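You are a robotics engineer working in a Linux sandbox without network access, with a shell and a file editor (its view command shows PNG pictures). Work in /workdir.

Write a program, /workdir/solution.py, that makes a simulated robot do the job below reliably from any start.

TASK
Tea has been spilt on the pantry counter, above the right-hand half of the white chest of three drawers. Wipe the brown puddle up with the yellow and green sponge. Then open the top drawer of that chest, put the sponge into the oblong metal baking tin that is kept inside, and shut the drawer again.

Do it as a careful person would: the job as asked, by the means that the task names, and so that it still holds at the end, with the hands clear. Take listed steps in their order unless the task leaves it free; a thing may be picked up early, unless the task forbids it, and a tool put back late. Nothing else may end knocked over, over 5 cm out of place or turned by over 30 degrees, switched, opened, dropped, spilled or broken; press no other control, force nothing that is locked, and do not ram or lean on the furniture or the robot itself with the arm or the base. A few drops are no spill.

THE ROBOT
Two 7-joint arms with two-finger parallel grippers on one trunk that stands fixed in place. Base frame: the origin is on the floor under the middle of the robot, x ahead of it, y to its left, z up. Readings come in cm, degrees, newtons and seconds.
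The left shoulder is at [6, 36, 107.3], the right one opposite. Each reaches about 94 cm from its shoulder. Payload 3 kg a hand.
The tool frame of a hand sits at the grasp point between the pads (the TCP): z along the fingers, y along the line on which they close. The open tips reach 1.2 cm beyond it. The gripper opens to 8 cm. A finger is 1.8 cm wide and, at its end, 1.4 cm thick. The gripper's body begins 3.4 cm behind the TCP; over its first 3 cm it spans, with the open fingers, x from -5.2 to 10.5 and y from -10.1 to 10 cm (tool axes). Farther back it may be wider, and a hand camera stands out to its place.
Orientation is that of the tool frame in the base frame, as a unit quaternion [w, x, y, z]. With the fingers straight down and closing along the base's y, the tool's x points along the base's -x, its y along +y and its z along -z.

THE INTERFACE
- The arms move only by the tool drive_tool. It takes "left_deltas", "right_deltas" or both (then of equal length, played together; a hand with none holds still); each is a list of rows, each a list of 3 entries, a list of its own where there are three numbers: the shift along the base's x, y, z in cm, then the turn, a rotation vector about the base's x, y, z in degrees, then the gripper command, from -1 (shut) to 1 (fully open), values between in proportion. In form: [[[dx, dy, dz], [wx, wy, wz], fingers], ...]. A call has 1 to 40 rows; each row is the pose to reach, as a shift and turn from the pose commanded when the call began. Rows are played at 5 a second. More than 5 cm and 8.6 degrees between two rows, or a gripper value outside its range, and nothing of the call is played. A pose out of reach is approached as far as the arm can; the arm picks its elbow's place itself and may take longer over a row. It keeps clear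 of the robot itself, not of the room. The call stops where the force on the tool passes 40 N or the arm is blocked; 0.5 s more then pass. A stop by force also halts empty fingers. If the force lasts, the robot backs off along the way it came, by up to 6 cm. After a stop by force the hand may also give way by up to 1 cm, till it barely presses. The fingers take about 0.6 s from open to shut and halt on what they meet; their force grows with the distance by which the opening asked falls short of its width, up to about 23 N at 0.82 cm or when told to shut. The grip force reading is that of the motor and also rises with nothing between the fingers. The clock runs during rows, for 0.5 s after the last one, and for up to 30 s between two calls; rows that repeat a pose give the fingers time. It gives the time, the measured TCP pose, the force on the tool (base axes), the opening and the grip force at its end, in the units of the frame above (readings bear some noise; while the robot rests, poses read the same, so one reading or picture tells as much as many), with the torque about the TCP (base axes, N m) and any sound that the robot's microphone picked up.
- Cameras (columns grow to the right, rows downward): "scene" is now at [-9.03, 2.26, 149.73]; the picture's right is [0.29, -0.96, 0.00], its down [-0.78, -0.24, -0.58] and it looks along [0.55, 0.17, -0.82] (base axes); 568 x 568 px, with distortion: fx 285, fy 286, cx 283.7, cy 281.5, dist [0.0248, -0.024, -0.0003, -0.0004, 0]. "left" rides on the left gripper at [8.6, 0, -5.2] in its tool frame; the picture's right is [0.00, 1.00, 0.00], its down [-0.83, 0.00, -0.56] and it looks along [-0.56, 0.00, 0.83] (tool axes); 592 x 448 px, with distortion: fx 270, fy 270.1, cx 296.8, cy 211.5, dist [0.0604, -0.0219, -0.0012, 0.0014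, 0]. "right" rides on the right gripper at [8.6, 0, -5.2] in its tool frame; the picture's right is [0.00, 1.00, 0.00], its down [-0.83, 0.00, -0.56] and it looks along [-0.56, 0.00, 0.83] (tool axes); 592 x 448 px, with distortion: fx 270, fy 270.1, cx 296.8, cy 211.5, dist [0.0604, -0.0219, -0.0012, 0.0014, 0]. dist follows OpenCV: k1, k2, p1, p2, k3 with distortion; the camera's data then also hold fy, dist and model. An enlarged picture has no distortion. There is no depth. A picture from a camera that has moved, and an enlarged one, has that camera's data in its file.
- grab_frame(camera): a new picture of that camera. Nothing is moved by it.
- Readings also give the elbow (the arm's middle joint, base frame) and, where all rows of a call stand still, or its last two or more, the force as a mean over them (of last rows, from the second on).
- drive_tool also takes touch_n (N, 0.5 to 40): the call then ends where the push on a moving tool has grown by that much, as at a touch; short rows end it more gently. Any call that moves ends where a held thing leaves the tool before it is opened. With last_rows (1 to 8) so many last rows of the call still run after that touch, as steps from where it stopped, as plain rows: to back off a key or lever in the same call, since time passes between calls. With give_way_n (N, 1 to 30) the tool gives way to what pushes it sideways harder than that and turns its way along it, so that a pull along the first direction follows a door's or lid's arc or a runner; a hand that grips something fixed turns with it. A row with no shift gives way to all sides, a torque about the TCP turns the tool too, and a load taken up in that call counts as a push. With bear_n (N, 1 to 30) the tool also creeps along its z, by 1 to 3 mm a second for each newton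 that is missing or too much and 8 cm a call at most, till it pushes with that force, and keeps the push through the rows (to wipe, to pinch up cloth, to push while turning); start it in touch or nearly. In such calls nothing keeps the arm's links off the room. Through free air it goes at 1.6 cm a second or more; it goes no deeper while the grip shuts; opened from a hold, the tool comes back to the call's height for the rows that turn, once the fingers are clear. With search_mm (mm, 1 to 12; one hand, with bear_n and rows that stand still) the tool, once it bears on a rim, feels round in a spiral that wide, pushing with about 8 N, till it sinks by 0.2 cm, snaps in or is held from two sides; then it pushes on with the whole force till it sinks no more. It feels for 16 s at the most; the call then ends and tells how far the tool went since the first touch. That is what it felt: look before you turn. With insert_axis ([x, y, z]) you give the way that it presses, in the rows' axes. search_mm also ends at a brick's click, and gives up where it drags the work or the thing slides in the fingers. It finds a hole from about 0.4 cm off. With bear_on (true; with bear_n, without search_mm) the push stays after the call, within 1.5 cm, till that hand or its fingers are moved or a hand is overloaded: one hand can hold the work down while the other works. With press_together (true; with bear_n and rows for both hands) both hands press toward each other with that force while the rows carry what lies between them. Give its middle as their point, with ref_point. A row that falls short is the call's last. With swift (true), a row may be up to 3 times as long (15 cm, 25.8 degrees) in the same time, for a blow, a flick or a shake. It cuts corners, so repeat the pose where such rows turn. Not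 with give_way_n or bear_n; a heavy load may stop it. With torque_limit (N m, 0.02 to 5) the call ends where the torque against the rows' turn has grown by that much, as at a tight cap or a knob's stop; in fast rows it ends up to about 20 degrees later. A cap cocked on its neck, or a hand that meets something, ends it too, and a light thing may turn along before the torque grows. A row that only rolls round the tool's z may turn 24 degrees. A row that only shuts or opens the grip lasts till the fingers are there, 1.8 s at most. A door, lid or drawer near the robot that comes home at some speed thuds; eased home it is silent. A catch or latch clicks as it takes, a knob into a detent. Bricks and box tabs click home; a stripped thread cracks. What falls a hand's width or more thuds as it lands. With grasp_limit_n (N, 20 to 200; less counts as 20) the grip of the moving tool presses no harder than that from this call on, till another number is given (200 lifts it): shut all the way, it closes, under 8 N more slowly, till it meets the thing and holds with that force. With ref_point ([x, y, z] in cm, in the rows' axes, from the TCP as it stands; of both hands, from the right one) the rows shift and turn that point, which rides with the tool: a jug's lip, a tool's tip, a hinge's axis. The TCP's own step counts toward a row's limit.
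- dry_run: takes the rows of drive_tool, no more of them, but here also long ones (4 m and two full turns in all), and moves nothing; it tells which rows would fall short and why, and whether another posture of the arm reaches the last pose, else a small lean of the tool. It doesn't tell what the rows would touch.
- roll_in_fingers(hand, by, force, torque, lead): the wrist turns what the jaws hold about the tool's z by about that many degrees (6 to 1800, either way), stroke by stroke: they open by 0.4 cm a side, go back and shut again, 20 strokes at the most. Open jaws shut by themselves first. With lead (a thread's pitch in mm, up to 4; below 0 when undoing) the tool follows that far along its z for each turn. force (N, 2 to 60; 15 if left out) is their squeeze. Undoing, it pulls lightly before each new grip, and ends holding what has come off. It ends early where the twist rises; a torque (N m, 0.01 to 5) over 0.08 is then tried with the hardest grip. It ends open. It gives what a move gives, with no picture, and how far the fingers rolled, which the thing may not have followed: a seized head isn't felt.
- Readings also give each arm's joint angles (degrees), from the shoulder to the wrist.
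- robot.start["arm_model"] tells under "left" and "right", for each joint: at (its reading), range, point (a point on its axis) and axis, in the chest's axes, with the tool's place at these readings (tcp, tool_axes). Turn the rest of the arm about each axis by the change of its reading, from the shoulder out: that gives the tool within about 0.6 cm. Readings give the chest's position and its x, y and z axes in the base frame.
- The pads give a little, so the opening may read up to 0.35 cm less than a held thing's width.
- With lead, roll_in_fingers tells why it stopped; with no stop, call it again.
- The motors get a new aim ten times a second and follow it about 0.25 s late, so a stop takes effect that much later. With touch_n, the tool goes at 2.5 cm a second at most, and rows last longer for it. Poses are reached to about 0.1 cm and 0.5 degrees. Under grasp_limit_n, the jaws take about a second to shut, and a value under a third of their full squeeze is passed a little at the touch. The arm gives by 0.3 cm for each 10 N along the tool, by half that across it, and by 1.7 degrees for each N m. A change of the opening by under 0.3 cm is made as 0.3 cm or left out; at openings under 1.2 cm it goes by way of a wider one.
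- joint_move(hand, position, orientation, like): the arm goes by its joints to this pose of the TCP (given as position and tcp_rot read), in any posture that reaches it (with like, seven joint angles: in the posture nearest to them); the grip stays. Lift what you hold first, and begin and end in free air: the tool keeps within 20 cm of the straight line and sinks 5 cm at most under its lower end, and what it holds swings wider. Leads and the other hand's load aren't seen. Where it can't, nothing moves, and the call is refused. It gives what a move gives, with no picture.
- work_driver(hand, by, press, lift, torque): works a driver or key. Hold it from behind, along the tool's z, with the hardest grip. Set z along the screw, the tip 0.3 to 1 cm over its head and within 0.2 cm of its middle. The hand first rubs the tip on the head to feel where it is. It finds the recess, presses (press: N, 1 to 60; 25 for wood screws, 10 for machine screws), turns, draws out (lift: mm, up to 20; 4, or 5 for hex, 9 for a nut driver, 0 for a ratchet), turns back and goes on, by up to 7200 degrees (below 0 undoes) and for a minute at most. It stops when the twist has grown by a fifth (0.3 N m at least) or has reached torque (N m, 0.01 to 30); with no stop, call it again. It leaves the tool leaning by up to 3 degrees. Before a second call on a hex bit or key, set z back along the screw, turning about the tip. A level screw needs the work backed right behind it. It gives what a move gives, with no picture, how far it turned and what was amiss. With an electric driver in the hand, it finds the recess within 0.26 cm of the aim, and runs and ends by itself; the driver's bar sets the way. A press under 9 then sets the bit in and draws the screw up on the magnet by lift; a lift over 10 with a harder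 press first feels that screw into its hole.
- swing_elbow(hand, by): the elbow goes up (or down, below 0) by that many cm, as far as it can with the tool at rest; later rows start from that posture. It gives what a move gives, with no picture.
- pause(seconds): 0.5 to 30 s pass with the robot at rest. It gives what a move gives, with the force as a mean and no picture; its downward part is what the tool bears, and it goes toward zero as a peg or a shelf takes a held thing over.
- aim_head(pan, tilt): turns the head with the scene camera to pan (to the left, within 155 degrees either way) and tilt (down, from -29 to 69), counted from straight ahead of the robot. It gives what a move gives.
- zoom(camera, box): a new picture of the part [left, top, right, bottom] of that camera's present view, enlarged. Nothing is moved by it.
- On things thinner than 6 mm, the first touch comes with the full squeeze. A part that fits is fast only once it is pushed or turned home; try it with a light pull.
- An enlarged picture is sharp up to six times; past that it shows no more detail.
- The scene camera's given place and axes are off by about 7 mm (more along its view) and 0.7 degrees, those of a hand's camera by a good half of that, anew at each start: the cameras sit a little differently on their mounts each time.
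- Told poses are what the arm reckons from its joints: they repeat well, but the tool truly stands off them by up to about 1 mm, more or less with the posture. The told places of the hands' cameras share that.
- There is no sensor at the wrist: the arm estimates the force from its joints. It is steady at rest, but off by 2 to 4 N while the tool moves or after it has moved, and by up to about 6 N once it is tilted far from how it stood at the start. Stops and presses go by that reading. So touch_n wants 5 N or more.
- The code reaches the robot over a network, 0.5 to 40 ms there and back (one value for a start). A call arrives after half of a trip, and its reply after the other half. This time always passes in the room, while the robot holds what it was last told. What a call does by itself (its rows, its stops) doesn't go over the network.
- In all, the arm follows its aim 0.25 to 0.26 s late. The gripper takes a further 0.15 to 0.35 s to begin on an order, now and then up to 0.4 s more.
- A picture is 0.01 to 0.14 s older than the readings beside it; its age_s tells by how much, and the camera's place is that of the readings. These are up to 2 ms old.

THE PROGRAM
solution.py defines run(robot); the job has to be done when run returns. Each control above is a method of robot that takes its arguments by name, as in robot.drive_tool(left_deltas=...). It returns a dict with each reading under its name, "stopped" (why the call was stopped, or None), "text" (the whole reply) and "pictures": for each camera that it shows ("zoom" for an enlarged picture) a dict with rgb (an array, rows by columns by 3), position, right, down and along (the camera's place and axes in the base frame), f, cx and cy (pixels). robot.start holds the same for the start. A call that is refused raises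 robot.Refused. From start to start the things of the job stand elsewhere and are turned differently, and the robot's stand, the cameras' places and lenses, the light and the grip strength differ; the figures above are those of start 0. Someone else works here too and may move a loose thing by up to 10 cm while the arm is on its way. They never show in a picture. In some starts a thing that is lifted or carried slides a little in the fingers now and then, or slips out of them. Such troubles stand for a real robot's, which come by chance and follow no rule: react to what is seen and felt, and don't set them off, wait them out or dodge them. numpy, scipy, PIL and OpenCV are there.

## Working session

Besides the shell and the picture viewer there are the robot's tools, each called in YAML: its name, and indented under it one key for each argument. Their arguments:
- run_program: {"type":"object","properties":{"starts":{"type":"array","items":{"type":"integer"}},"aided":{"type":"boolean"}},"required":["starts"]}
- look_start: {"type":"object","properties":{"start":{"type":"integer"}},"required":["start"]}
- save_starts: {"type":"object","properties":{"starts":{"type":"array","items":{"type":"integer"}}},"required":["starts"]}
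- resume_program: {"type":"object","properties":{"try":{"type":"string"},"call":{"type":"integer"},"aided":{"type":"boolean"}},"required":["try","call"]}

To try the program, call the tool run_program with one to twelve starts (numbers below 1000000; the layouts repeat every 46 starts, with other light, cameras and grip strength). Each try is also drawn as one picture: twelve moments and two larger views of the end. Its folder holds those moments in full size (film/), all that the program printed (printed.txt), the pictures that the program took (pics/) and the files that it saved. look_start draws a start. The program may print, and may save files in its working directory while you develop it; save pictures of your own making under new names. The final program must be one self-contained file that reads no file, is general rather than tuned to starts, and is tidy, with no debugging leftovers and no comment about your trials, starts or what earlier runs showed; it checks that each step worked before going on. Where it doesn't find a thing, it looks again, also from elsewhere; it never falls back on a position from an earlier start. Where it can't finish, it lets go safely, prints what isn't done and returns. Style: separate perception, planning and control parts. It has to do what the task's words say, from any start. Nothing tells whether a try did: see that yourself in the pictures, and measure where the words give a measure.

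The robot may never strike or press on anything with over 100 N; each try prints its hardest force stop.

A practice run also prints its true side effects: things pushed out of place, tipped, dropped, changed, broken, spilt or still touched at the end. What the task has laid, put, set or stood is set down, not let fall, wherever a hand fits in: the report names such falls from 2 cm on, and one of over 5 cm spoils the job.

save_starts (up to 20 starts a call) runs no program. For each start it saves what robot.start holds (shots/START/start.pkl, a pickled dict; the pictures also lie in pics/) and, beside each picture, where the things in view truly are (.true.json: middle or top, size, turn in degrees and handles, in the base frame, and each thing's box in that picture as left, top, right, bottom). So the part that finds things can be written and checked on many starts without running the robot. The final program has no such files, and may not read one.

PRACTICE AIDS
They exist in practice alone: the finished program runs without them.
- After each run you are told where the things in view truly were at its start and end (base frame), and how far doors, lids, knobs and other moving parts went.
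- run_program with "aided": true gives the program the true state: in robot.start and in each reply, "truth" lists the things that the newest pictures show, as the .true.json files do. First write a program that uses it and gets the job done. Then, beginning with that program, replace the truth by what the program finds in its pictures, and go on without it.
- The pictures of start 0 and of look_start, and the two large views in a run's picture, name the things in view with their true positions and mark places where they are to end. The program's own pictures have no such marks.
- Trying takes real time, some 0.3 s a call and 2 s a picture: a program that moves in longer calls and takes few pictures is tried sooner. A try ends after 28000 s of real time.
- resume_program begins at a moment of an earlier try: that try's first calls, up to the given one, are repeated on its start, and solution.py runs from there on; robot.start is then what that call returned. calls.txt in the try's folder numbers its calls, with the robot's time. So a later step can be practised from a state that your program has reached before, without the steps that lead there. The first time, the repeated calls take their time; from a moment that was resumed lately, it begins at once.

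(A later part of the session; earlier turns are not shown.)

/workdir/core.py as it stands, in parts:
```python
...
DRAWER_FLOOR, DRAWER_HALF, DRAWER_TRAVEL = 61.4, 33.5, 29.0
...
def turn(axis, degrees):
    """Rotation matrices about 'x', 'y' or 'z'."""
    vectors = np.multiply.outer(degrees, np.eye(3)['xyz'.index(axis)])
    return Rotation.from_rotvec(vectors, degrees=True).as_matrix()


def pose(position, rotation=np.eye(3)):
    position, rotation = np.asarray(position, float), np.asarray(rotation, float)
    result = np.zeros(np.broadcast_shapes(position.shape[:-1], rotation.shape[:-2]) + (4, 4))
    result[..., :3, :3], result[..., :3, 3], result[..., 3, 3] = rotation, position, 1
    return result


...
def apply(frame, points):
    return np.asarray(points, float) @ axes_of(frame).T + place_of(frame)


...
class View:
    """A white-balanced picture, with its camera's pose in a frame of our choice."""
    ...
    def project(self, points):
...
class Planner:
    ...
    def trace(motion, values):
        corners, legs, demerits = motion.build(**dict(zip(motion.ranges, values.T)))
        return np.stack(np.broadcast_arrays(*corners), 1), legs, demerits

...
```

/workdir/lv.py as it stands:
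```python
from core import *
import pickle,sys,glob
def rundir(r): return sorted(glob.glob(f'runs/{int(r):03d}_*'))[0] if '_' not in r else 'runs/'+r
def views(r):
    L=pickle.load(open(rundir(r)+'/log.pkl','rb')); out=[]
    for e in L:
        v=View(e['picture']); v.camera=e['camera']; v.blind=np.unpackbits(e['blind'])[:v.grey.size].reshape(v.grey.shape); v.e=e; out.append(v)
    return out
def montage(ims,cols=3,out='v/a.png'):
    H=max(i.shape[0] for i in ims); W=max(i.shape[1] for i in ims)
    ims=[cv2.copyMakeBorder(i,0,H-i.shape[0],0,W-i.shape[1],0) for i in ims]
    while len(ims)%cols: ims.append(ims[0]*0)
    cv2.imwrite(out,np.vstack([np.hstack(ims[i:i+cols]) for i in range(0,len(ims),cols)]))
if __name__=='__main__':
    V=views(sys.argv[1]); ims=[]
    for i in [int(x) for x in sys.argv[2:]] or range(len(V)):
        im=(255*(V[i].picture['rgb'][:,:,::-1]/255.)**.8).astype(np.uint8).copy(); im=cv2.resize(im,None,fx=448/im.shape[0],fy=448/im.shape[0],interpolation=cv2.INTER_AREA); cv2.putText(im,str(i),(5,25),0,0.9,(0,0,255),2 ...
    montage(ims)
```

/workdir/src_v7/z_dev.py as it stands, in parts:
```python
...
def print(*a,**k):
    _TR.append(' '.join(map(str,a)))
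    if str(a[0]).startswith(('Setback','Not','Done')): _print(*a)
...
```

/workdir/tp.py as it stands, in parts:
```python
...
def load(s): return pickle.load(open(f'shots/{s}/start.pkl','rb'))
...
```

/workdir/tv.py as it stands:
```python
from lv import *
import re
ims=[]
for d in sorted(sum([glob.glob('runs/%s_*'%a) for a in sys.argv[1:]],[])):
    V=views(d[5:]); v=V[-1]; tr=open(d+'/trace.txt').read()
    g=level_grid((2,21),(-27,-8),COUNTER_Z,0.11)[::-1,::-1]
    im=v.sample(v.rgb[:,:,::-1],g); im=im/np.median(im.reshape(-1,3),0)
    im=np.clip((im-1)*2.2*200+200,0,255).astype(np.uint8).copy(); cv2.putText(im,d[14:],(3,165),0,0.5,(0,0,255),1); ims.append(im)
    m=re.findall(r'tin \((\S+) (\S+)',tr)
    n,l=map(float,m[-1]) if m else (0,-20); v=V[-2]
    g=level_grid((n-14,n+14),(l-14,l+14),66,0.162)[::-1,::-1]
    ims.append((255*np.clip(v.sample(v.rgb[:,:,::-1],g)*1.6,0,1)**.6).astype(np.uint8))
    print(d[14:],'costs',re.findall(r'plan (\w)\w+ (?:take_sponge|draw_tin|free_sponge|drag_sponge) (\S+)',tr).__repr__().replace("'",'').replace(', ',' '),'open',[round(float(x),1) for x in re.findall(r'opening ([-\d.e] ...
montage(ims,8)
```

View /workdir/v/a.png

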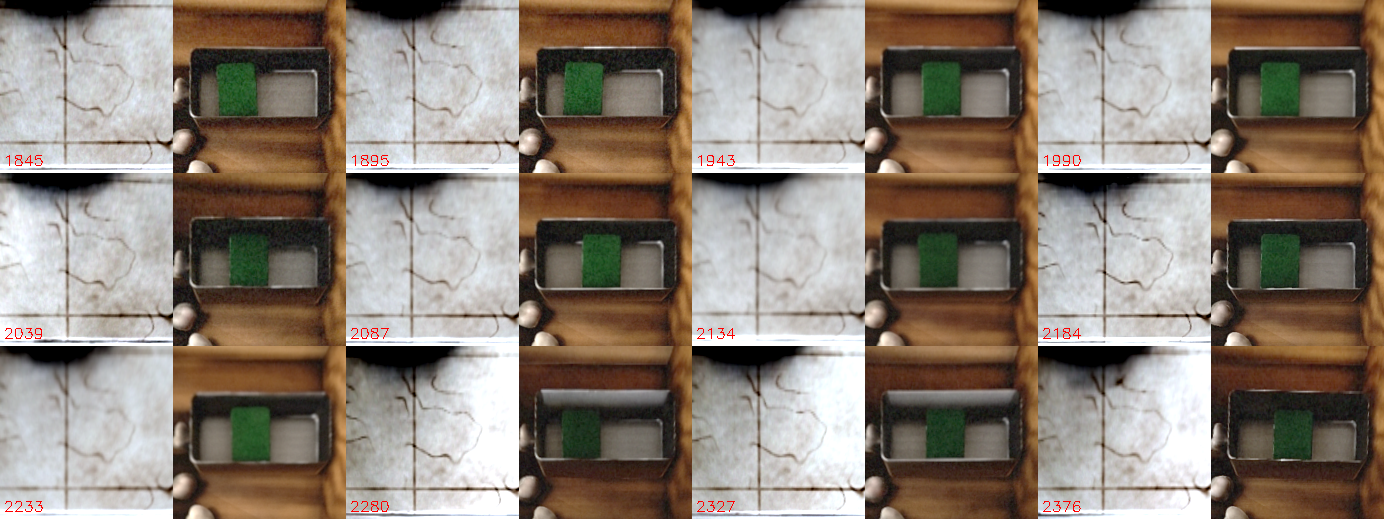

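run_program:
  starts: [2392,2442,2492,2543,2595,2642,2699,2746,2793,2809,2859]

```text
start 2392: the program ran to its end; ended at 283 s after 107 calls; force stops 0; side effects: none; picture: runs/041_start2392/film.png
truly, at the start (base frame, cm): sponge middle [70.7, 9.5, 89.1]; top pantry drawer middle [74.5, 18.2, 67.0], slid to 0.0 (shut 0.0, open 29.6); loaf pan middle [96.4, 9.0, 64.4], turned -135.0 degrees; black tea box middle [57.9, 34.6, 90.3], turned -130.0 degrees; wooden tray middle [63.1, 36.9, 90.4], turned -135.0 degrees; chai tea box middle [51.2, 41.3, 90.3], turned -136.0 degrees; lemon tea box middle [65.5, 42.2, 90.3], turned -133.0 degrees; mint tea box middle [58.8, 48.9, 90.3], turned -139.0 degrees; kettle switch middle [82.8, 20.1, 91.3], turned to 0.0 degrees (shut 0.0, open 14.0); kettle plug middle [91.9, 41.0, 103.0], turned -45.0 degrees; kettle lid middle [93.3, 16.9, 109.0], turned to -0.0 degrees (shut 0.0, open 82.0); kettle middle [91.3, 15.0, 98.9], turned -135.0 degrees; kettle cord middle [95.0, 27.6, 89.7]; kettle base middle [93.5, 17.2, 88.6], turned -135.0 degrees; green tea box middle [58.0, 27.8, 64.9], turned -46.0 degrees; green tea box middle [63.2, 33.0, 64.9], turned -47.0 degrees
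truly, at the end (base frame, cm): sponge middle [93.9, 11.3, 63.4]; top pantry drawer middle [74.5, 18.2, 67.0], slid to 0.0 (shut 0.0, open 29.6); loaf pan middle [96.4, 9.0, 64.4], turned -135.0 degrees; chai tea box middle [51.2, 41.3, 90.3], turned -136.0 degrees; black tea box middle [57.9, 34.6, 90.3], turned -130.0 degrees; mint tea box middle [58.8, 48.9, 90.3], turned -139.0 degrees; wooden tray middle [63.1, 36.9, 90.4], turned -135.0 degrees; lemon tea box middle [65.5, 42.2, 90.3], turned -133.0 degrees
truly, parts that move: top pantry drawer slides from 0 (shut) to 296 (open) mm: 0 at the start, 0 to 289.9 on the way, 0 at the end; kettle switch turns from 0 (shut) to 14 (open) degrees: 0 at the start, 0 to 0 on the way, 0 at the end; kettle lid turns from 0 (shut) to 82 (open) degrees: -0 at the start, -0 to -0 on the way, -0 at the end; microwave door turns from 0 (shut) to 95 (open) degrees: 0 at the start, 0 to 0 on the way, 0 at the end; microwave timer dial turns from 0 (shut) to 180 (open) degrees: 0 at the start, 0 to 0 on the way, 0 at the end; rice cooker cook button slides from 0 (shut) to 3 (open) mm: -0 at the start, -0 to -0 on the way, -0 at the end; toaster cancel button slides from 0 (shut) to 2 (open) mm: -0 at the start, -0 to -0 on the way, -0 at the end; toaster browning dial turns from 0 (shut) to 250 (open) degrees: 100 at the start, 100 to 100 on the way, 100 at the end
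Done.

start 2442: the program ran to its end; ended at 330 s after 118 calls; force stops 0; side effects: none; picture: runs/041_start2442/film.png
truly, at the start (base frame, cm): sponge middle [65.3, 21.6, 89.1]; top pantry drawer middle [67.5, 32.3, 67.0], slid to 0.0 (shut 0.0, open 29.6); loaf pan middle [92.6, 25.4, 64.4], turned -57.0 degrees; black tea box middle [50.8, 48.7, 90.3], turned -130.0 degrees; chai tea box middle [44.1, 55.4, 90.3], turned -136.0 degrees; wooden tray middle [56.0, 51.1, 90.4], turned -135.0 degrees; lemon tea box middle [58.5, 56.4, 90.3], turned -133.0 degrees; mint tea box middle [51.8, 63.1, 90.3], turned -139.0 degrees; kettle switch middle [75.7, 34.2, 91.3], turned to 0.0 degrees (shut 0.0, open 14.0); kettle lid middle [86.3, 31.0, 109.0], turned to -0.0 degrees (shut 0.0, open 82.0)
truly, at the end (base frame, cm): sponge middle [84.7, 21.3, 63.4]; top pantry drawer middle [67.5, 32.3, 67.0], slid to 0.0 (shut 0.0, open 29.6); loaf pan middle [89.5, 24.5, 64.4], turned -55.0 degrees; chai tea box middle [44.1, 55.4, 90.3], turned -136.0 degrees; black tea box middle [50.8, 48.7, 90.3], turned -130.0 degrees; microwave timer dial middle [61.0, -54.8, 101.2], turned to 0.0 degrees (shut 0.0, open 180.0); wooden tray middle [56.0, 51.1, 90.4], turned -135.0 degrees; microwave start button middle [60.3, -56.6, 94.9], slid to -0.0 (shut 0.0, open 0.3); mint tea box middle [51.8, 63.1, 90.3], turned -139.0 degrees; microwave stop button middle [62.9, -54.0, 94.9], slid to -0.0 (shut 0.0, open 0.3); lemon tea box middle [58.5, 56.4, 90.3], turned -133.0 degrees; slotted wooden block middle [52.8, -72.7, 97.5], turned -139.0 degrees
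truly, parts that move: top pantry drawer slides from 0 (shut) to 296 (open) mm: 0 at the start, 0 to 221.4 on the way, 0 at the end; kettle switch turns from 0 (shut) to 14 (open) degrees: 0 at the start, 0 to 0 on the way, 0 at the end; kettle lid turns from 0 (shut) to 82 (open) degrees: -0 at the start, -0 to -0 on the way, -0 at the end; microwave timer dial turns from 0 (shut) to 180 (open) degrees: 0 at the start, 0 to 0 on the way, 0 at the end; microwave door turns from 0 (shut) to 95 (open) degrees: 0 at the start, 0 to 0 on the way, 0 at the end; microwave stop button slides from 0 (shut) to 3 (open) mm: -0 at the start, -0 to -0 on the way, -0 at the end; microwave start button slides from 0 (shut) to 3 (open) mm: -0 at the start, -0 to -0 on the way, -0 at the end; rice cooker cook button slides from 0 (shut) to 3 (open) mm: -0 at the start, -0 to -0 on the way, -0 at the end
Done.

start 2492: the program ran to its end; ended at 310 s after 113 calls; force stops 0; side effects: none; picture: runs/041_start2492/film.png
truly, at the start (base frame, cm): sponge middle [71.2, 17.2, 89.1]; top pantry drawer middle [74.5, 25.2, 67.0], slid to 0.0 (shut 0.0, open 29.6); loaf pan middle [96.4, 16.1, 64.4], turned -135.0 degrees; black tea box middle [57.9, 41.6, 90.3], turned -130.0 degrees; chai tea box middle [51.2, 48.4, 90.3], turned -136.0 degrees; wooden tray middle [63.1, 44.0, 90.4], turned -135.0 degrees; lemon tea box middle [65.5, 49.3, 90.3], turned -133.0 degrees; mint tea box middle [58.8, 56.0, 90.3], turned -139.0 degrees; kettle switch middle [82.8, 27.2, 91.3], turned to 0.0 degrees (shut 0.0, open 14.0); kettle plug middle [91.9, 48.1, 103.0], turned -45.0 degrees; kettle lid middle [93.3, 24.0, 109.0], turned to -0.0 degrees (shut 0.0,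 open 82.0); kettle middle [91.3, 22.0, 98.9], turned -135.0 degrees
truly, at the end (base frame, cm): sponge middle [94.7, 18.1, 63.4]; top pantry drawer middle [74.5, 25.2, 67.0], slid to 0.0 (shut 0.0, open 29.6); loaf pan middle [96.4, 16.1, 64.4], turned -135.0 degrees; chai tea box middle [51.2, 48.4, 90.3], turned -136.0 degrees; black tea box middle [57.9, 41.6, 90.3], turned -130.0 degrees; mint tea box middle [58.8, 56.0, 90.3], turned -139.0 degrees; wooden tray middle [63.1, 44.0, 90.4], turned -135.0 degrees; lemon tea box middle [65.5, 49.3, 90.3], turned -133.0 degrees; microwave timer dial middle [68.1, -61.9, 101.2], turned to 0.0 degrees (shut 0.0, open 180.0)
truly, parts that move: top pantry drawer slides from 0 (shut) to 296 (open) mm: 0 at the start, 0 to 289.4 on the way, 0 at the end; kettle switch turns from 0 (shut) to 14 (open) degrees: 0 at the start, 0 to 0 on the way, 0 at the end; kettle lid turns from 0 (shut) to 82 (open) degrees: -0 at the start, -0 to -0 on the way, -0 at the end; microwave door turns from 0 (shut) to 95 (open) degrees: 0 at the start, 0 to 0 on the way, 0 at the end; rice cooker cook button slides from 0 (shut) to 3 (open) mm: -0 at the start, -0 to -0 on the way, -0 at the end; toaster cancel button slides from 0 (shut) to 2 (open) mm: -0 at the start, -0 to -0 on the way, -0 at the end; toaster browning dial turns from 0 (shut) to 250 (open) degrees: 100 at the start, 100 to 100 on the way, 100 at the end; rice cooker stop button slides from 0 (shut) to 3 (open) mm: -0 at the start, -0 to -0 on the way, -0 at the end
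Done.

start 2543: the program ran to its end; ended at 340 s after 123 calls; force stops 0; side effects: sponge was let fall 3 cm into its place; picture: runs/041_start2543/film.png
truly, at the start (base frame, cm): sponge middle [66.5, 25.5, 89.1]; top pantry drawer middle [67.5, 32.3, 67.0], slid to 0.0 (shut 0.0, open 29.6); loaf pan middle [94.3, 24.4, 64.4], turned -41.0 degrees; black tea box middle [50.8, 48.7, 90.3], turned -130.0 degrees; wooden tray middle [56.0, 51.1, 90.4], turned -135.0 degrees; lemon tea box middle [58.5, 56.4, 90.3], turned -133.0 degrees; chai tea box middle [44.1, 55.4, 90.3], turned -136.0 degrees; mint tea box middle [51.8, 63.1, 90.3], turned -139.0 degrees; kettle switch middle [75.7, 34.2, 91.3], turned to 0.0 degrees (shut 0.0, open 14.0); kettle plug middle [84.9, 55.2, 103.0], turned -45.0 degrees; kettle lid middle [86.3, 31.0, 109.0], turned to -0.0 degrees (shut 0.0, open 82.0); kettle middle [84.3, 29.1, 98.9], turned -135.0 degrees; kettle cord middle [87.9, 41.8, 89.7]; kettle base middle [86.5, 31.3, 88.6], turned -135.0 degrees; green tea box middle [50.9, 41.9, 64.9], turned -46.0 degrees; green tea box middle [56.1, 47.1, 64.9], turned -47.0 degrees
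truly, at the end (base frame, cm): sponge middle [90.1, 23.8, 63.4]; top pantry drawer middle [67.5, 32.3, 67.0], slid to 0.0 (shut 0.0, open 29.6); loaf pan middle [91.7, 24.2, 64.4], turned -46.0 degrees; chai tea box middle [44.1, 55.4, 90.3], turned -136.0 degrees; black tea box middle [50.8, 48.7, 90.3], turned -130.0 degrees; microwave timer dial middle [61.0, -54.8, 101.2], turned to 0.0 degrees (shut 0.0, open 180.0); wooden tray middle [56.0, 51.1, 90.4], turned -135.0 degrees; microwave start button middle [60.3, -56.6, 94.9], slid to -0.0 (shut 0.0, open 0.3); mint tea box middle [51.8, 63.1, 90.3], turned -139.0 degrees; microwave stop button middle [62.9, -54.0, 94.9], slid to -0.0 (shut 0.0, open 0.3); lemon tea box middle [58.5, 56.4, 90.3], turned -133.0 degrees; slotted wooden block middle [52.8, -72.7, 97.5], turned -139.0 degrees
truly, parts that move: top pantry drawer slides from 0 (shut) to 296 (open) mm: 0 at the start, 0 to 224.9 on the way, 0 at the end; kettle switch turns from 0 (shut) to 14 (open) degrees: 0 at the start, 0 to 0 on the way, 0 at the end; kettle lid turns from 0 (shut) to 82 (open) degrees: -0 at the start, -0 to -0 on the way, -0 at the end; microwave timer dial turns from 0 (shut) to 180 (open) degrees: 0 at the start, 0 to 0 on the way, 0 at the end; microwave door turns from 0 (shut) to 95 (open) degrees: 0 at the start, 0 to 0 on the way, 0 at the end; microwave stop button slides from 0 (shut) to 3 (open) mm: -0 at the start, -0 to -0 on the way, -0 at the end; microwave start button slides from 0 (shut) to 3 (open) mm: -0 at the start, -0 to -0 on the way, -0 at the end; rice cooker cook button slides from 0 (shut) to 3 (open) mm: -0 at the start, -0 to -0 on the way, -0 at the end
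Done.

start 2595: the program ran to its end; ended at 350 s after 123 calls; force stops 0; side effects: sponge was let fall 2 cm into its place; picture: runs/041_start2595/film.png
truly, at the start (base frame, cm): sponge middle [70.6, 15.3, 89.1]; top pantry drawer middle [74.5, 25.3, 67.0], slid to 0.0 (shut 0.0, open 29.6); loaf pan middle [102.5, 16.1, 64.4], turned 134.0 degrees; black tea box middle [57.9, 41.7, 90.3], turned -130.0 degrees; chai tea box middle [51.2, 48.4, 90.3], turned -136.0 degrees; wooden tray middle [63.1, 44.0, 90.4], turned -135.0 degrees; lemon tea box middle [65.5, 49.3, 90.3], turned -133.0 degrees; mint tea box middle [58.8, 56.0, 90.3], turned -139.0 degrees; microwave door middle [84.4, -48.3, 98.7], turned to 0.0 degrees (shut 0.0, open 95.0); kettle switch middle [82.8, 27.2, 91.3], turned to 0.0 degrees (shut 0.0, open 14.0)
truly, at the end (base frame, cm): sponge middle [94.6, 13.7, 63.4]; top pantry drawer middle [74.5, 25.3, 67.0], slid to 0.0 (shut 0.0, open 29.6); loaf pan middle [99.0, 15.9, 64.4], turned 129.0 degrees; chai tea box middle [51.2, 48.4, 90.3], turned -136.0 degrees; black tea box middle [57.9, 41.7, 90.3], turned -130.0 degrees; wooden tray middle [63.1, 44.0, 90.4], turned -135.0 degrees; mint tea box middle [58.8, 56.0, 90.3], turned -139.0 degrees; lemon tea box middle [65.5, 49.3, 90.3], turned -133.0 degrees; microwave timer dial middle [68.1, -61.9, 101.2], turned to 0.0 degrees (shut 0.0, open 180.0)
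truly, parts that move: top pantry drawer slides from 0 (shut) to 296 (open) mm: 0 at the start, 0 to 290.5 on the way, 0 at the end; microwave door turns from 0 (shut) to 95 (open) degrees: 0 at the start, 0 to 0 on the way, 0 at the end; kettle switch turns from 0 (shut) to 14 (open) degrees: 0 at the start, 0 to 0 on the way, 0 at the end; microwave stop button slides from 0 (shut) to 3 (open) mm: -0 at the start, -0 to -0 on the way, -0 at the end; toaster browning dial turns from 0 (shut) to 250 (open) degrees: 100 at the start, 100 to 100 on the way, 100 at the end; kettle lid turns from 0 (shut) to 82 (open) degrees: -0 at the start, -0 to -0 on the way, -0 at the end; rice cooker cook button slides from 0 (shut) to 3 (open) mm: -0 at the start, -0 to -0 on the way, -0 at the end; toaster cancel button slides from 0 (shut) to 2 (open) mm: -0 at the start, -0 to -0 on the way, -0 at the end
Done.

start 2642: the program ran to its end; ended at 412 s after 147 calls; force stops 0; side effects: none; picture: runs/041_start2642/film.png
truly, at the start (base frame, cm): sponge middle [73.5, 18.4, 89.1]; top pantry drawer middle [74.5, 25.3, 67.0], slid to 0.0 (shut 0.0, open 29.6); loaf pan middle [101.5, 16.0, 64.4], turned -32.0 degrees; black tea box middle [57.9, 41.7, 90.3], turned -130.0 degrees; chai tea box middle [51.2, 48.4, 90.3], turned -136.0 degrees; wooden tray middle [63.1, 44.0, 90.4], turned -135.0 degrees; lemon tea box middle [65.5, 49.3, 90.3], turned -133.0 degrees; mint tea box middle [58.8, 56.0, 90.3], turned -139.0 degrees; kettle switch middle [82.8, 27.2, 91.3], turned to 0.0 degrees (shut 0.0, open 14.0)
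truly, at the end (base frame, cm): top pantry drawer middle [74.5, 25.3, 67.0], slid to 0.0 (shut 0.0, open 29.6); loaf pan middle [98.4, 15.5, 64.4], turned -38.0 degrees; chai tea box middle [51.2, 48.4, 90.3], turned -136.0 degrees; black tea box middle [57.9, 41.7, 90.3], turned -130.0 degrees; wooden tray middle [63.1, 44.0, 90.4], turned -135.0 degrees; mint tea box middle [58.8, 56.0, 90.3], turned -139.0 degrees; microwave timer dial middle [68.1, -61.9, 101.2], turned to 0.0 degrees (shut 0.0, open 180.0); lemon tea box middle [65.5, 49.3, 90.3], turned -133.0 degrees
truly, parts that move: top pantry drawer slides from 0 (shut) to 296 (open) mm: 0 at the start, 0 to 289.2 on the way, 0 at the end; kettle switch turns from 0 (shut) to 14 (open) degrees: 0 at the start, 0 to 0 on the way, 0 at the end; microwave timer dial turns from 0 (shut) to 180 (open) degrees: 0 at the start, 0 to 0 on the way, 0 at the end; microwave stop button slides from 0 (shut) to 3 (open) mm: -0 at the start, -0 to -0 on the way, -0 at the end; microwave door turns from 0 (shut) to 95 (open) degrees: 0 at the start, 0 to 0 on the way, 0 at the end; microwave start button slides from 0 (shut) to 3 (open) mm: -0 at the start, -0 to -0 on the way, -0 at the end; kettle lid turns from 0 (shut) to 82 (open) degrees: -0 at the start, -0 to -0 on the way, -0 at the end; rice cooker cook button slides from 0 (shut) to 3 (open) mm: -0 at the start, -0 to -0 on the way, -0 at the end
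Setback: the tin has been moved.
Done.

start 2699: the program ran to its end; ended at 310 s after 111 calls; force stops 0; side effects: none; picture: runs/041_start2699/film.png
truly, at the start (base frame, cm): sponge middle [71.1, 15.9, 89.1]; top pantry drawer middle [74.5, 25.2, 67.0], slid to 0.0 (shut 0.0, open 29.6); loaf pan middle [96.4, 16.1, 64.4], turned -135.0 degrees; black tea box middle [57.9, 41.6, 90.3], turned -130.0 degrees; chai tea box middle [51.2, 48.4, 90.3], turned -136.0 degrees; wooden tray middle [63.1, 44.0, 90.4], turned -135.0 degrees; lemon tea box middle [65.5, 49.3, 90.3], turned -133.0 degrees; mint tea box middle [58.8, 56.0, 90.3], turned -139.0 degrees; kettle switch middle [82.8, 27.2, 91.3], turned to 0.0 degrees (shut 0.0, open 14.0); microwave door middle [84.4, -48.3, 98.7], turned to 0.0 degrees (shut 0.0, open 95.0); toaster browning dial middle [99.8, -27.1, 91.3], turned to 100.0 degrees (shut 0.0, open 250.0); kettle lid middle [93.3, 24.0, 109.0], turned to -0.0 degrees (shut 0.0, open 82.0)
truly, at the end (base frame, cm): sponge middle [93.8, 18.4, 63.4]; top pantry drawer middle [74.5, 25.2, 67.0], slid to 0.0 (shut 0.0, open 29.6); loaf pan middle [96.4, 16.1, 64.4], turned -135.0 degrees; chai tea box middle [51.2, 48.4, 90.3], turned -136.0 degrees; black tea box middle [57.9, 41.6, 90.3], turned -130.0 degrees; mint tea box middle [58.8, 56.0, 90.3], turned -139.0 degrees; wooden tray middle [63.1, 44.0, 90.4], turned -135.0 degrees; microwave timer dial middle [68.1, -61.9, 101.2], turned to 0.0 degrees (shut 0.0, open 180.0); lemon tea box middle [65.5, 49.3, 90.3], turned -133.0 degrees
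truly, parts that move: top pantry drawer slides from 0 (shut) to 296 (open) mm: 0 at the start, 0 to 288.9 on the way, 0 at the end; kettle switch turns from 0 (shut) to 14 (open) degrees: 0 at the start, 0 to 0 on the way, 0 at the end; microwave door turns from 0 (shut) to 95 (open) degrees: 0 at the start, 0 to 0 on the way, 0 at the end; toaster browning dial turns from 0 (shut) to 250 (open) degrees: 100 at the start, 100 to 100 on the way, 100 at the end; kettle lid turns from 0 (shut) to 82 (open) degrees: -0 at the start, -0 to -0 on the way, -0 at the end; microwave timer dial turns from 0 (shut) to 180 (open) degrees: 0 at the start, 0 to 0 on the way, 0 at the end; microwave stop button slides from 0 (shut) to 3 (open) mm: -0 at the start, -0 to -0 on the way, -0 at the end; microwave start button slides from 0 (shut) to 3 (open) mm: -0 at the start, -0 to -0 on the way, -0 at the end
Done.

start 2746: the program ran to its end; ended at 309 s after 113 calls; force stops 0; side effects: none; picture: runs/041_start2746/film.png
truly, at the start (base frame, cm): sponge middle [66.5, 22.7, 89.1]; top pantry drawer middle [67.5, 32.3, 67.0], slid to 0.0 (shut 0.0, open 29.6); loaf pan middle [89.4, 23.1, 64.4], turned -135.0 degrees; black tea box middle [50.8, 48.7, 90.3], turned -130.0 degrees; chai tea box middle [44.1, 55.4, 90.3], turned -136.0 degrees; wooden tray middle [56.0, 51.1, 90.4], turned -135.0 degrees; lemon tea box middle [58.5, 56.4, 90.3], turned -133.0 degrees; mint tea box middle [51.8, 63.1, 90.3], turned -139.0 degrees
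truly, at the end (base frame, cm): sponge middle [87.8, 24.5, 63.4]; top pantry drawer middle [67.5, 32.3, 67.0], slid to 0.0 (shut 0.0, open 29.6); loaf pan middle [89.4, 23.1, 64.4], turned -135.0 degrees; chai tea box middle [44.1, 55.4, 90.3], turned -136.0 degrees; black tea box middle [50.8, 48.7, 90.3], turned -130.0 degrees; microwave timer dial middle [61.0, -54.8, 101.2], turned to 0.0 degrees (shut 0.0, open 180.0); wooden tray middle [56.0, 51.1, 90.4], turned -135.0 degrees; microwave start button middle [60.3, -56.6, 94.9], slid to -0.0 (shut 0.0, open 0.3); mint tea box middle [51.8, 63.1, 90.3], turned -139.0 degrees; microwave stop button middle [62.9, -54.0, 94.9], slid to -0.0 (shut 0.0, open 0.3); lemon tea box middle [58.5, 56.4, 90.3], turned -133.0 degrees; slotted wooden block middle [52.8, -72.7, 97.5], turned -139.0 degrees
truly, parts that move: top pantry drawer slides from 0 (shut) to 296 (open) mm: 0 at the start, 0 to 223.5 on the way, 0 at the end; microwave door turns from 0 (shut) to 95 (open) degrees: 0 at the start, 0 to 0 on the way, 0 at the end; kettle switch turns from 0 (shut) to 14 (open) degrees: 0 at the start, 0 to 0 on the way, 0 at the end; kettle lid turns from 0 (shut) to 82 (open) degrees: -0 at the start, -0 to -0 on the way, -0 at the end; rice cooker cook button slides from 0 (shut) to 3 (open) mm: -0 at the start, -0 to -0 on the way, -0 at the end; toaster cancel button slides from 0 (shut) to 2 (open) mm: -0 at the start, -0 to -0 on the way, -0 at the end; toaster browning dial turns from 0 (shut) to 250 (open) degrees: 100 at the start, 100 to 100 on the way, 100 at the end; rice cooker stop button slides from 0 (shut) to 3 (open) mm: -0 at the start, -0 to -0 on the way, -0 at the end
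Done.

start 2793: the program ran to its end; ended at 272 s after 104 calls; force stops 0; side effects: none; picture: runs/041_start2793/film.png
truly, at the start (base frame, cm): sponge middle [65.9, 20.5, 89.1]; top pantry drawer middle [67.5, 32.3, 67.0], slid to 0.0 (shut 0.0, open 29.6); loaf pan middle [89.4, 23.1, 64.4], turned -135.0 degrees; black tea box middle [50.8, 48.7, 90.3], turned -130.0 degrees; chai tea box middle [44.1, 55.4, 90.3], turned -136.0 degrees; wooden tray middle [56.0, 51.1, 90.4], turned -135.0 degrees; lemon tea box middle [58.5, 56.4, 90.3], turned -133.0 degrees; mint tea box middle [51.8, 63.1, 90.3], turned -139.0 degrees; kettle switch middle [75.7, 34.2, 91.3], turned to 0.0 degrees (shut 0.0, open 14.0); kettle lid middle [86.3, 31.0, 109.0], turned to -0.0 degrees (shut 0.0, open 82.0); kettle plug middle [84.9, 55.2, 103.0], turned -45.0 degrees; kettle middle [84.3, 29.1, 98.9], turned -135.0 degrees
truly, at the end (base frame, cm): sponge middle [87.0, 25.5, 63.4]; top pantry drawer middle [67.5, 32.3, 67.0], slid to 0.0 (shut 0.0, open 29.6); loaf pan middle [89.4, 23.1, 64.4], turned -135.0 degrees; chai tea box middle [44.1, 55.4, 90.3], turned -136.0 degrees; black tea box middle [50.8, 48.7, 90.3], turned -130.0 degrees; microwave timer dial middle [61.0, -54.8, 101.2], turned to 0.0 degrees (shut 0.0, open 180.0); wooden tray middle [56.0, 51.1, 90.4], turned -135.0 degrees; microwave start button middle [60.3, -56.6, 94.9], slid to -0.0 (shut 0.0, open 0.3); mint tea box middle [51.8, 63.1, 90.3], turned -139.0 degrees; microwave stop button middle [62.9, -54.0, 94.9], slid to -0.0 (shut 0.0, open 0.3); lemon tea box middle [58.5, 56.4, 90.3], turned -133.0 degrees; slotted wooden block middle [52.8, -72.7,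 97.5], turned -139.0 degrees
truly, parts that move: top pantry drawer slides from 0 (shut) to 296 (open) mm: 0 at the start, 0 to 223.6 on the way, 0 at the end; kettle switch turns from 0 (shut) to 14 (open) degrees: 0 at the start, 0 to 0 on the way, 0 at the end; kettle lid turns from 0 (shut) to 82 (open) degrees: -0 at the start, -0 to -0 on the way, -0 at the end; microwave door turns from 0 (shut) to 95 (open) degrees: 0 at the start, 0 to 0 on the way, 0 at the end; rice cooker cook button slides from 0 (shut) to 3 (open) mm: -0 at the start, -0 to -0 on the way, -0 at the end; toaster cancel button slides from 0 (shut) to 2 (open) mm: -0 at the start, -0 to -0 on the way, -0 at the end; rice cooker stop button slides from 0 (shut) to 3 (open) mm: -0 at the start, -0 to -0 on the way, -0 at the end; toaster browning dial turns from 0 (shut) to 250 (open) degrees: 100 at the start, 100 to 100 on the way, 100 at the end
Done.

start 2809: the program ran to its end; ended at 308 s after 114 calls; force stops 0; side effects: none; picture: runs/041_start2809/film.png
truly, at the start (base frame, cm): sponge middle [65.3, 24.3, 89.1]; top pantry drawer middle [67.5, 32.3, 67.0], slid to 0.0 (shut 0.0, open 29.6); loaf pan middle [89.4, 23.1, 64.4], turned -135.0 degrees; black tea box middle [50.8, 48.7, 90.3], turned -130.0 degrees; chai tea box middle [44.1, 55.4, 90.3], turned -136.0 degrees; wooden tray middle [56.0, 51.1, 90.4], turned -135.0 degrees; lemon tea box middle [58.5, 56.4, 90.3], turned -133.0 degrees; mint tea box middle [51.8, 63.1, 90.3], turned -139.0 degrees; kettle switch middle [75.7, 34.2, 91.3], turned to 0.0 degrees (shut 0.0, open 14.0); kettle plug middle [84.9, 55.2, 103.0], turned -45.0 degrees; kettle lid middle [86.3, 31.0, 109.0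], turned to -0.0 degrees (shut 0.0, open 82.0); kettle middle [84.3, 29.1, 98.9], turned -135.0 degrees
truly, at the end (base frame, cm): sponge middle [88.0, 24.5, 63.4]; top pantry drawer middle [67.5, 32.3, 67.0], slid to 0.0 (shut 0.0, open 29.6); loaf pan middle [89.4, 23.1, 64.4], turned -135.0 degrees; chai tea box middle [44.1, 55.4, 90.3], turned -136.0 degrees; black tea box middle [50.8, 48.7, 90.3], turned -130.0 degrees; microwave timer dial middle [61.0, -54.8, 101.2], turned to 0.0 degrees (shut 0.0, open 180.0); wooden tray middle [56.0, 51.1, 90.4], turned -135.0 degrees; microwave start button middle [60.3, -56.6, 94.9], slid to -0.0 (shut 0.0, open 0.3); mint tea box middle [51.8, 63.1, 90.3], turned -139.0 degrees; microwave stop button middle [62.9, -54.0, 94.9], slid to -0.0 (shut 0.0, open 0.3); lemon tea box middle [58.5, 56.4, 90.3], turned -133.0 degrees; slotted wooden block middle [52.8, -72.7, 97.5], turned -139.0 degrees
truly, parts that move: top pantry drawer slides from 0 (shut) to 296 (open) mm: 0 at the start, 0 to 226.3 on the way, 0 at the end; kettle switch turns from 0 (shut) to 14 (open) degrees: 0 at the start, 0 to 0 on the way, 0 at the end; kettle lid turns from 0 (shut) to 82 (open) degrees: -0 at the start, -0 to -0 on the way, -0 at the end; microwave door turns from 0 (shut) to 95 (open) degrees: 0 at the start, 0 to 0 on the way, 0 at the end; microwave stop button slides from 0 (shut) to 3 (open) mm: -0 at the start, -0 to -0 on the way, -0 at the end; microwave start button slides from 0 (shut) to 3 (open) mm: -0 at the start, -0 to -0 on the way, -0 at the end; rice cooker cook button slides from 0 (shut) to 3 (open) mm: -0 at the start, -0 to -0 on the way, -0 at the end; toaster cancel button slides from 0 (shut)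 to 2 (open) mm: -0 at the start, -0 to -0 on the way, -0 at the end
Done.

start 2859: the program ran to its end; ended at 332 s after 122 calls; force stops 0; side effects: none; picture: runs/041_start2859/film.png
truly, at the start (base frame, cm): sponge middle [65.5, 28.7, 89.1]; top pantry drawer middle [67.5, 32.3, 67.0], slid to 0.0 (shut 0.0, open 29.6); loaf pan middle [89.4, 23.2, 64.4], turned -135.0 degrees; chai tea box middle [44.1, 55.4, 90.3], turned -136.0 degrees; black tea box middle [50.8, 48.7, 90.3], turned -130.0 degrees; wooden tray middle [56.0, 51.1, 90.4], turned -135.0 degrees; mint tea box middle [51.7, 63.1, 90.3], turned -139.0 degrees; lemon tea box middle [58.5, 56.4, 90.3], turned -133.0 degrees
truly, at the end (base frame, cm): sponge middle [87.6, 25.0, 63.4]; top pantry drawer middle [67.5, 32.3, 67.0], slid to 0.0 (shut 0.0, open 29.6); loaf pan middle [89.4, 23.2, 64.4], turned -135.0 degrees; chai tea box middle [44.1, 55.4, 90.3], turned -136.0 degrees; black tea box middle [50.8, 48.7, 90.3], turned -130.0 degrees; microwave timer dial middle [61.0, -54.8, 101.2], turned to 0.0 degrees (shut 0.0, open 180.0); wooden tray middle [56.0, 51.1, 90.4], turned -135.0 degrees; microwave start button middle [60.3, -56.6, 94.9], slid to -0.0 (shut 0.0, open 0.3); mint tea box middle [51.7, 63.1, 90.3], turned -139.0 degrees; microwave stop button middle [62.9, -54.0, 94.9], slid to -0.0 (shut 0.0, open 0.3); lemon tea box middle [58.5, 56.4, 90.3], turned -133.0 degrees; slotted wooden block middle [52.9, -72.7, 97.5], turned -139.0 degrees
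truly, parts that move: top pantry drawer slides from 0 (shut) to 296 (open) mm: 0 at the start, 0 to 221.5 on the way, 0 at the end; microwave door turns from 0 (shut) to 95 (open) degrees: 0 at the start, 0 to 0 on the way, 0 at the end; kettle switch turns from 0 (shut) to 14 (open) degrees: 0 at the start, 0 to 0 on the way, 0 at the end; kettle lid turns from 0 (shut) to 82 (open) degrees: -0 at the start, -0 to -0 on the way, -0 at the end; rice cooker cook button slides from 0 (shut) to 3 (open) mm: -0 at the start, -0 to -0 on the way, -0 at the end; toaster cancel button slides from 0 (shut) to 2 (open) mm: -0 at the start, -0 to -0 on the way, -0 at the end; rice cooker stop button slides from 0 (shut) to 3 (open) mm: -0 at the start, -0 to -0 on the way, -0 at the end; toaster browning dial turns from 0 (shut) to 250 (open) degrees: 100 at the start, 100 to 100 on the way, 100 at the end
Done.
```

```bash
cd /workdir && export OMP_NUM_THREADS=1 && python3 tv.py 041; grep -n -E "^  tin|in tin|Setback|view" runs/041_start2642/trace.txt | cut -c1-120
```

```text
2392 costs [(r 19.8) (r 10.1)] open [29.0, 0.0]
2442 costs [(r 30.0) (l 14.4) (l 11.9) (r 13.3) (l 29.6) (r 19.3)] open [22.2, 0.0]
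2492 costs [(r 75.2) (l 38.5) (r 10.2)] open [28.9, -0.2]
2543 costs [(r 56.7) (l 13.1) (l 13.2) (r 14.0) (l 41.2) (r 33.6)] open [22.1, -0.1]
2595 costs [(r 112.7) (l 76.5) (r 3.9) (r 30.2) (l 40.9)] open [29.1, -0.1]
2642 costs [(r None) (l 46.2) (r 5.5) (r 24.2) (l 35.8) (r 30.8) (l 28.6)] open [28.9, -0.7]
2699 costs [(r 84.3) (l 45.7) (r 9.7)] open [28.9, -0.2]
2746 costs [(r 70.9) (l 11.2) (l 19.7) (r 25.6)] open [22.4, -0.1]
2793 costs [(r 19.6) (r 25.5) (l 24.1)] open [22.4, -0.2]
2809 costs [(r 98.5) (l 22.8) (l 18.8) (r 20.3)] open [22.7, -0.1]
2859 costs [(r None) (l None) (r None) (l None) (r 12.3) (l 0.5) (l 10.2) (l 25.3) (r 30.6)] open [22.1, 0.0]
1:  view 0 #1 None sight_chest
9:plan right views 0.5 in 0s (-5.6 -13.9 104.8|0.22 -0.00 -0.98|-0) (-5.6 -13.9 104.8|0.22 -0.00 -0.98|-0)
12:  view 1 #10 right views
14:  view 2 #11 right views
16:  view 3 #12 right views
23:  view 4 #20 left grasp
26:  view 5 #22 left grasp
44:plan left views 0.1 in 0s (-5.5 -13.7 104.7|0.22 -0.00 -0.98|-1) (-5.5 -13.7 104.7|0.22 -0.00 -0.98|-1)
47:  view 6 #40 left views
64:plan right views 0.9 in 0s (-15.2 -20.1 95.7|-0.13 -0.00 -0.99|1) (-15.2 -20.1 95.7|-0.13 -0.00 -0.99|1)
67:  view 7 #64 right views
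69:  view 8 #65 right views
70:  tin (-0.50 -25.50 61.40 yaw 12.8)
71:  in tin False
78:plan right views 0.1 in 0s (-15.1 -20.0 95.7|-0.13 0.00 -0.99|-2) (-15.1 -20.0 95.7|-0.13 0.00 -0.99|-2)
81:  view 9 #75 right views
82:  tin (-3.10 -23.50 61.40 yaw 6.5)
83:  in tin False
84:plan right views 0.0 in 0s (-5.5 -14.0 104.8|0.21 0.00 -0.98|0) (-5.5 -14.0 104.8|0.21 0.00 -0.98|0)
87:  view 10 #78 right views
93:  view 11 #81 right grasp
96:  view 12 #83 right grasp
101:  view 13 #87 right stow
102:  tin (-2.90 -25.10 61.40 yaw 6.2)
108:Setback: the tin has been moved.
109:plan right views 0.1 in 0s (-15.1 -20.0 95.7|-0.13 0.00 -0.99|-1) (-15.1 -20.0 95.7|-0.13 0.00 -0.99|-1)
112:  view 14 #95 right views
113:  tin (-3.10 -23.50 61.40 yaw 6.5)
114:  in tin False
115:plan right views 0.0 in 0s (-5.5 -14.0 104.8|0.21 0.00 -0.98|0) (-5.5 -14.0 104.8|0.21 0.00 -0.98|0)
118:  view 15 #98 right views
125:  view 16 #106 left grasp
128:  view 17 #108 left grasp
133:  view 18 #112 left stow
134:  tin (-2.90 -23.90 61.40 yaw 5.5)
152:plan left views 0.9 in 0s (-15.4 -17.3 95.6|-0.12 -0.00 -0.99|1) (-15.4 -17.3 95.6|-0.12 -0.00 -0.99|1)
155:  view 19 #133 left views
156:  tin (-2.70 -23.70 61.40 yaw 5.5)
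157:  in tin True
165:plan left views 0.1 in 0s (-5.5 -13.7 104.7|0.22 -0.00 -0.98|-0) (-5.5 -13.7 104.7|0.22 -0.00 -0.98|-0)
168:  view 20 #143 left views
```

View /workdir/v/a.png

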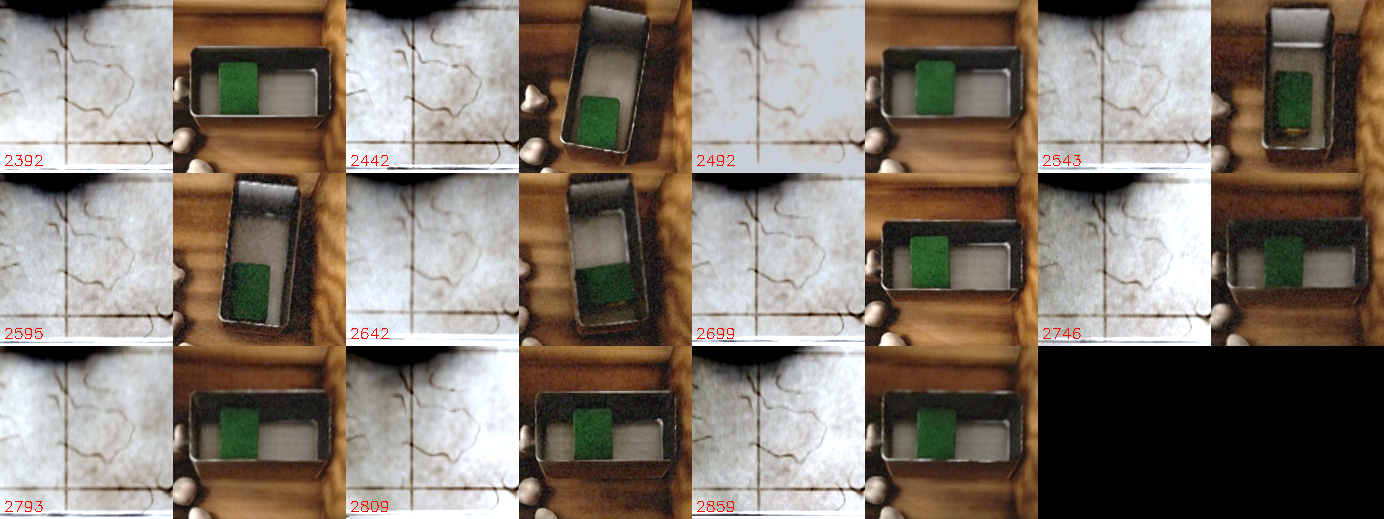

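```bash
cd /workdir && export OMP_NUM_THREADS=1 && cat > t1.py <<'E'
import pickle, numpy as np, cv2, glob, re
from core import *
L=pickle.load(open('runs/041_start2642/log.pkl','rb'))
ims=[]
for i,tins in (13,[(-3.1,-23.5,6.5),(-2.9,-25.1,6.2)]),(19,[(-2.7,-23.7,5.5)]):
    e=L[i]; v=View(e['picture'],np.linalg.inv(e['base']))
    a=(255*(e['picture']['rgb'][...,::-1]/255.)**.6).astype(np.uint8).copy()
    for (n,l,y),c in zip(tins,[(0,255,0),(0,0,255)]):
        P=apply(pose([n,l,DRAWER_FLOOR],turn('z',y)),[[11,5.5,6],[11,-5.5,6],[-11,-5.5,6],[-11,5.5,6]])
        cv2.polylines(a,[v.project(P).astype(np.int32)],True,c,1)
    ims.append(a)
cv2.imwrite('v/a.png',np.hstack(ims))
for f in sorted(glob.glob('runs/03[5-7]*/trace.txt')+glob.glob('runs/04*/trace.txt')):
    T=open(f).read().split('\n'); last=None; out=[]
    for a,b in zip(T,T[1:]):
        if b.startswith('  tin'):
            m=re.findall(r'[-\d.]+',b); m=np.array(m,float) if m else None
            if a.endswith('stow'): out.append(None if m is None else (round(float(np.hypot(*(m-last)[:2])),1),round(float((m[3]-last[3]+90)%180-90),1)))
            elif m is not None: last=m
    print(f[5:-10].replace('_start',':'),*out,end='; ')
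E
python3 t1.py
```

```text
035:146 (0.0, 0.0); 035:657 None; 035:709 None; 035:756 None; 035:782; 035:832 (0.2, 0.0); 036:657 (0.2, -0.7); 036:709 (0.0, 0.7); 036:756 (0.2, 0.0); 036:782 (0.0, 0.5); 036:832 (0.2, -0.4); 037:1015 (0.3, 0.0); 037:1065 (0.0, 0.0); 037:1114 (0.2, -1.0); 037:1164 (0.3, 0.0); 037:1225 (0.8, 0.0); 037:1248 (0.2, 0.7); 037:1312 (0.0, 0.0); 037:1362 (0.2, 0.0); 037:1401 (0.2, 0.5); 037:1449 (0.2, 0.0); 037:921 (0.0, -0.5); 037:968 (0.2, 0.5); 040:1845 (0.2, 0.0); 040:1895 (0.2, 0.0); 040:1943 (0.2, 0.0); 040:1990 (0.4, 0.0); 040:2039 (0.0, 0.5); 040:2087 (0.2, 0.0); 040:2134 (0.0, 0.5); 040:2184 (0.0, 0.5); 040:2233 (0.0, -0.5); 040:2280 (0.3, -0.5); 040:2327 (0.4, 0.0); 040:2376 (0.4, 0.8); 041:2392 (0.0, 0.0); 041:2442 (0.6, 0.3); 041:2492 (0.0, 0.0); 041:2543 None; 041:2595 (0.0, 0.3); 041:2642 (1.6, -0.3) (0.4, -1.0); 041:2699 (0.0, -0.5); 041:2746 (0.2, 0.0); 041:2793 (0.2, 1.0); 041:2809 (0.0, 0.0); 041:2859 (0.2, 0.0); 
```

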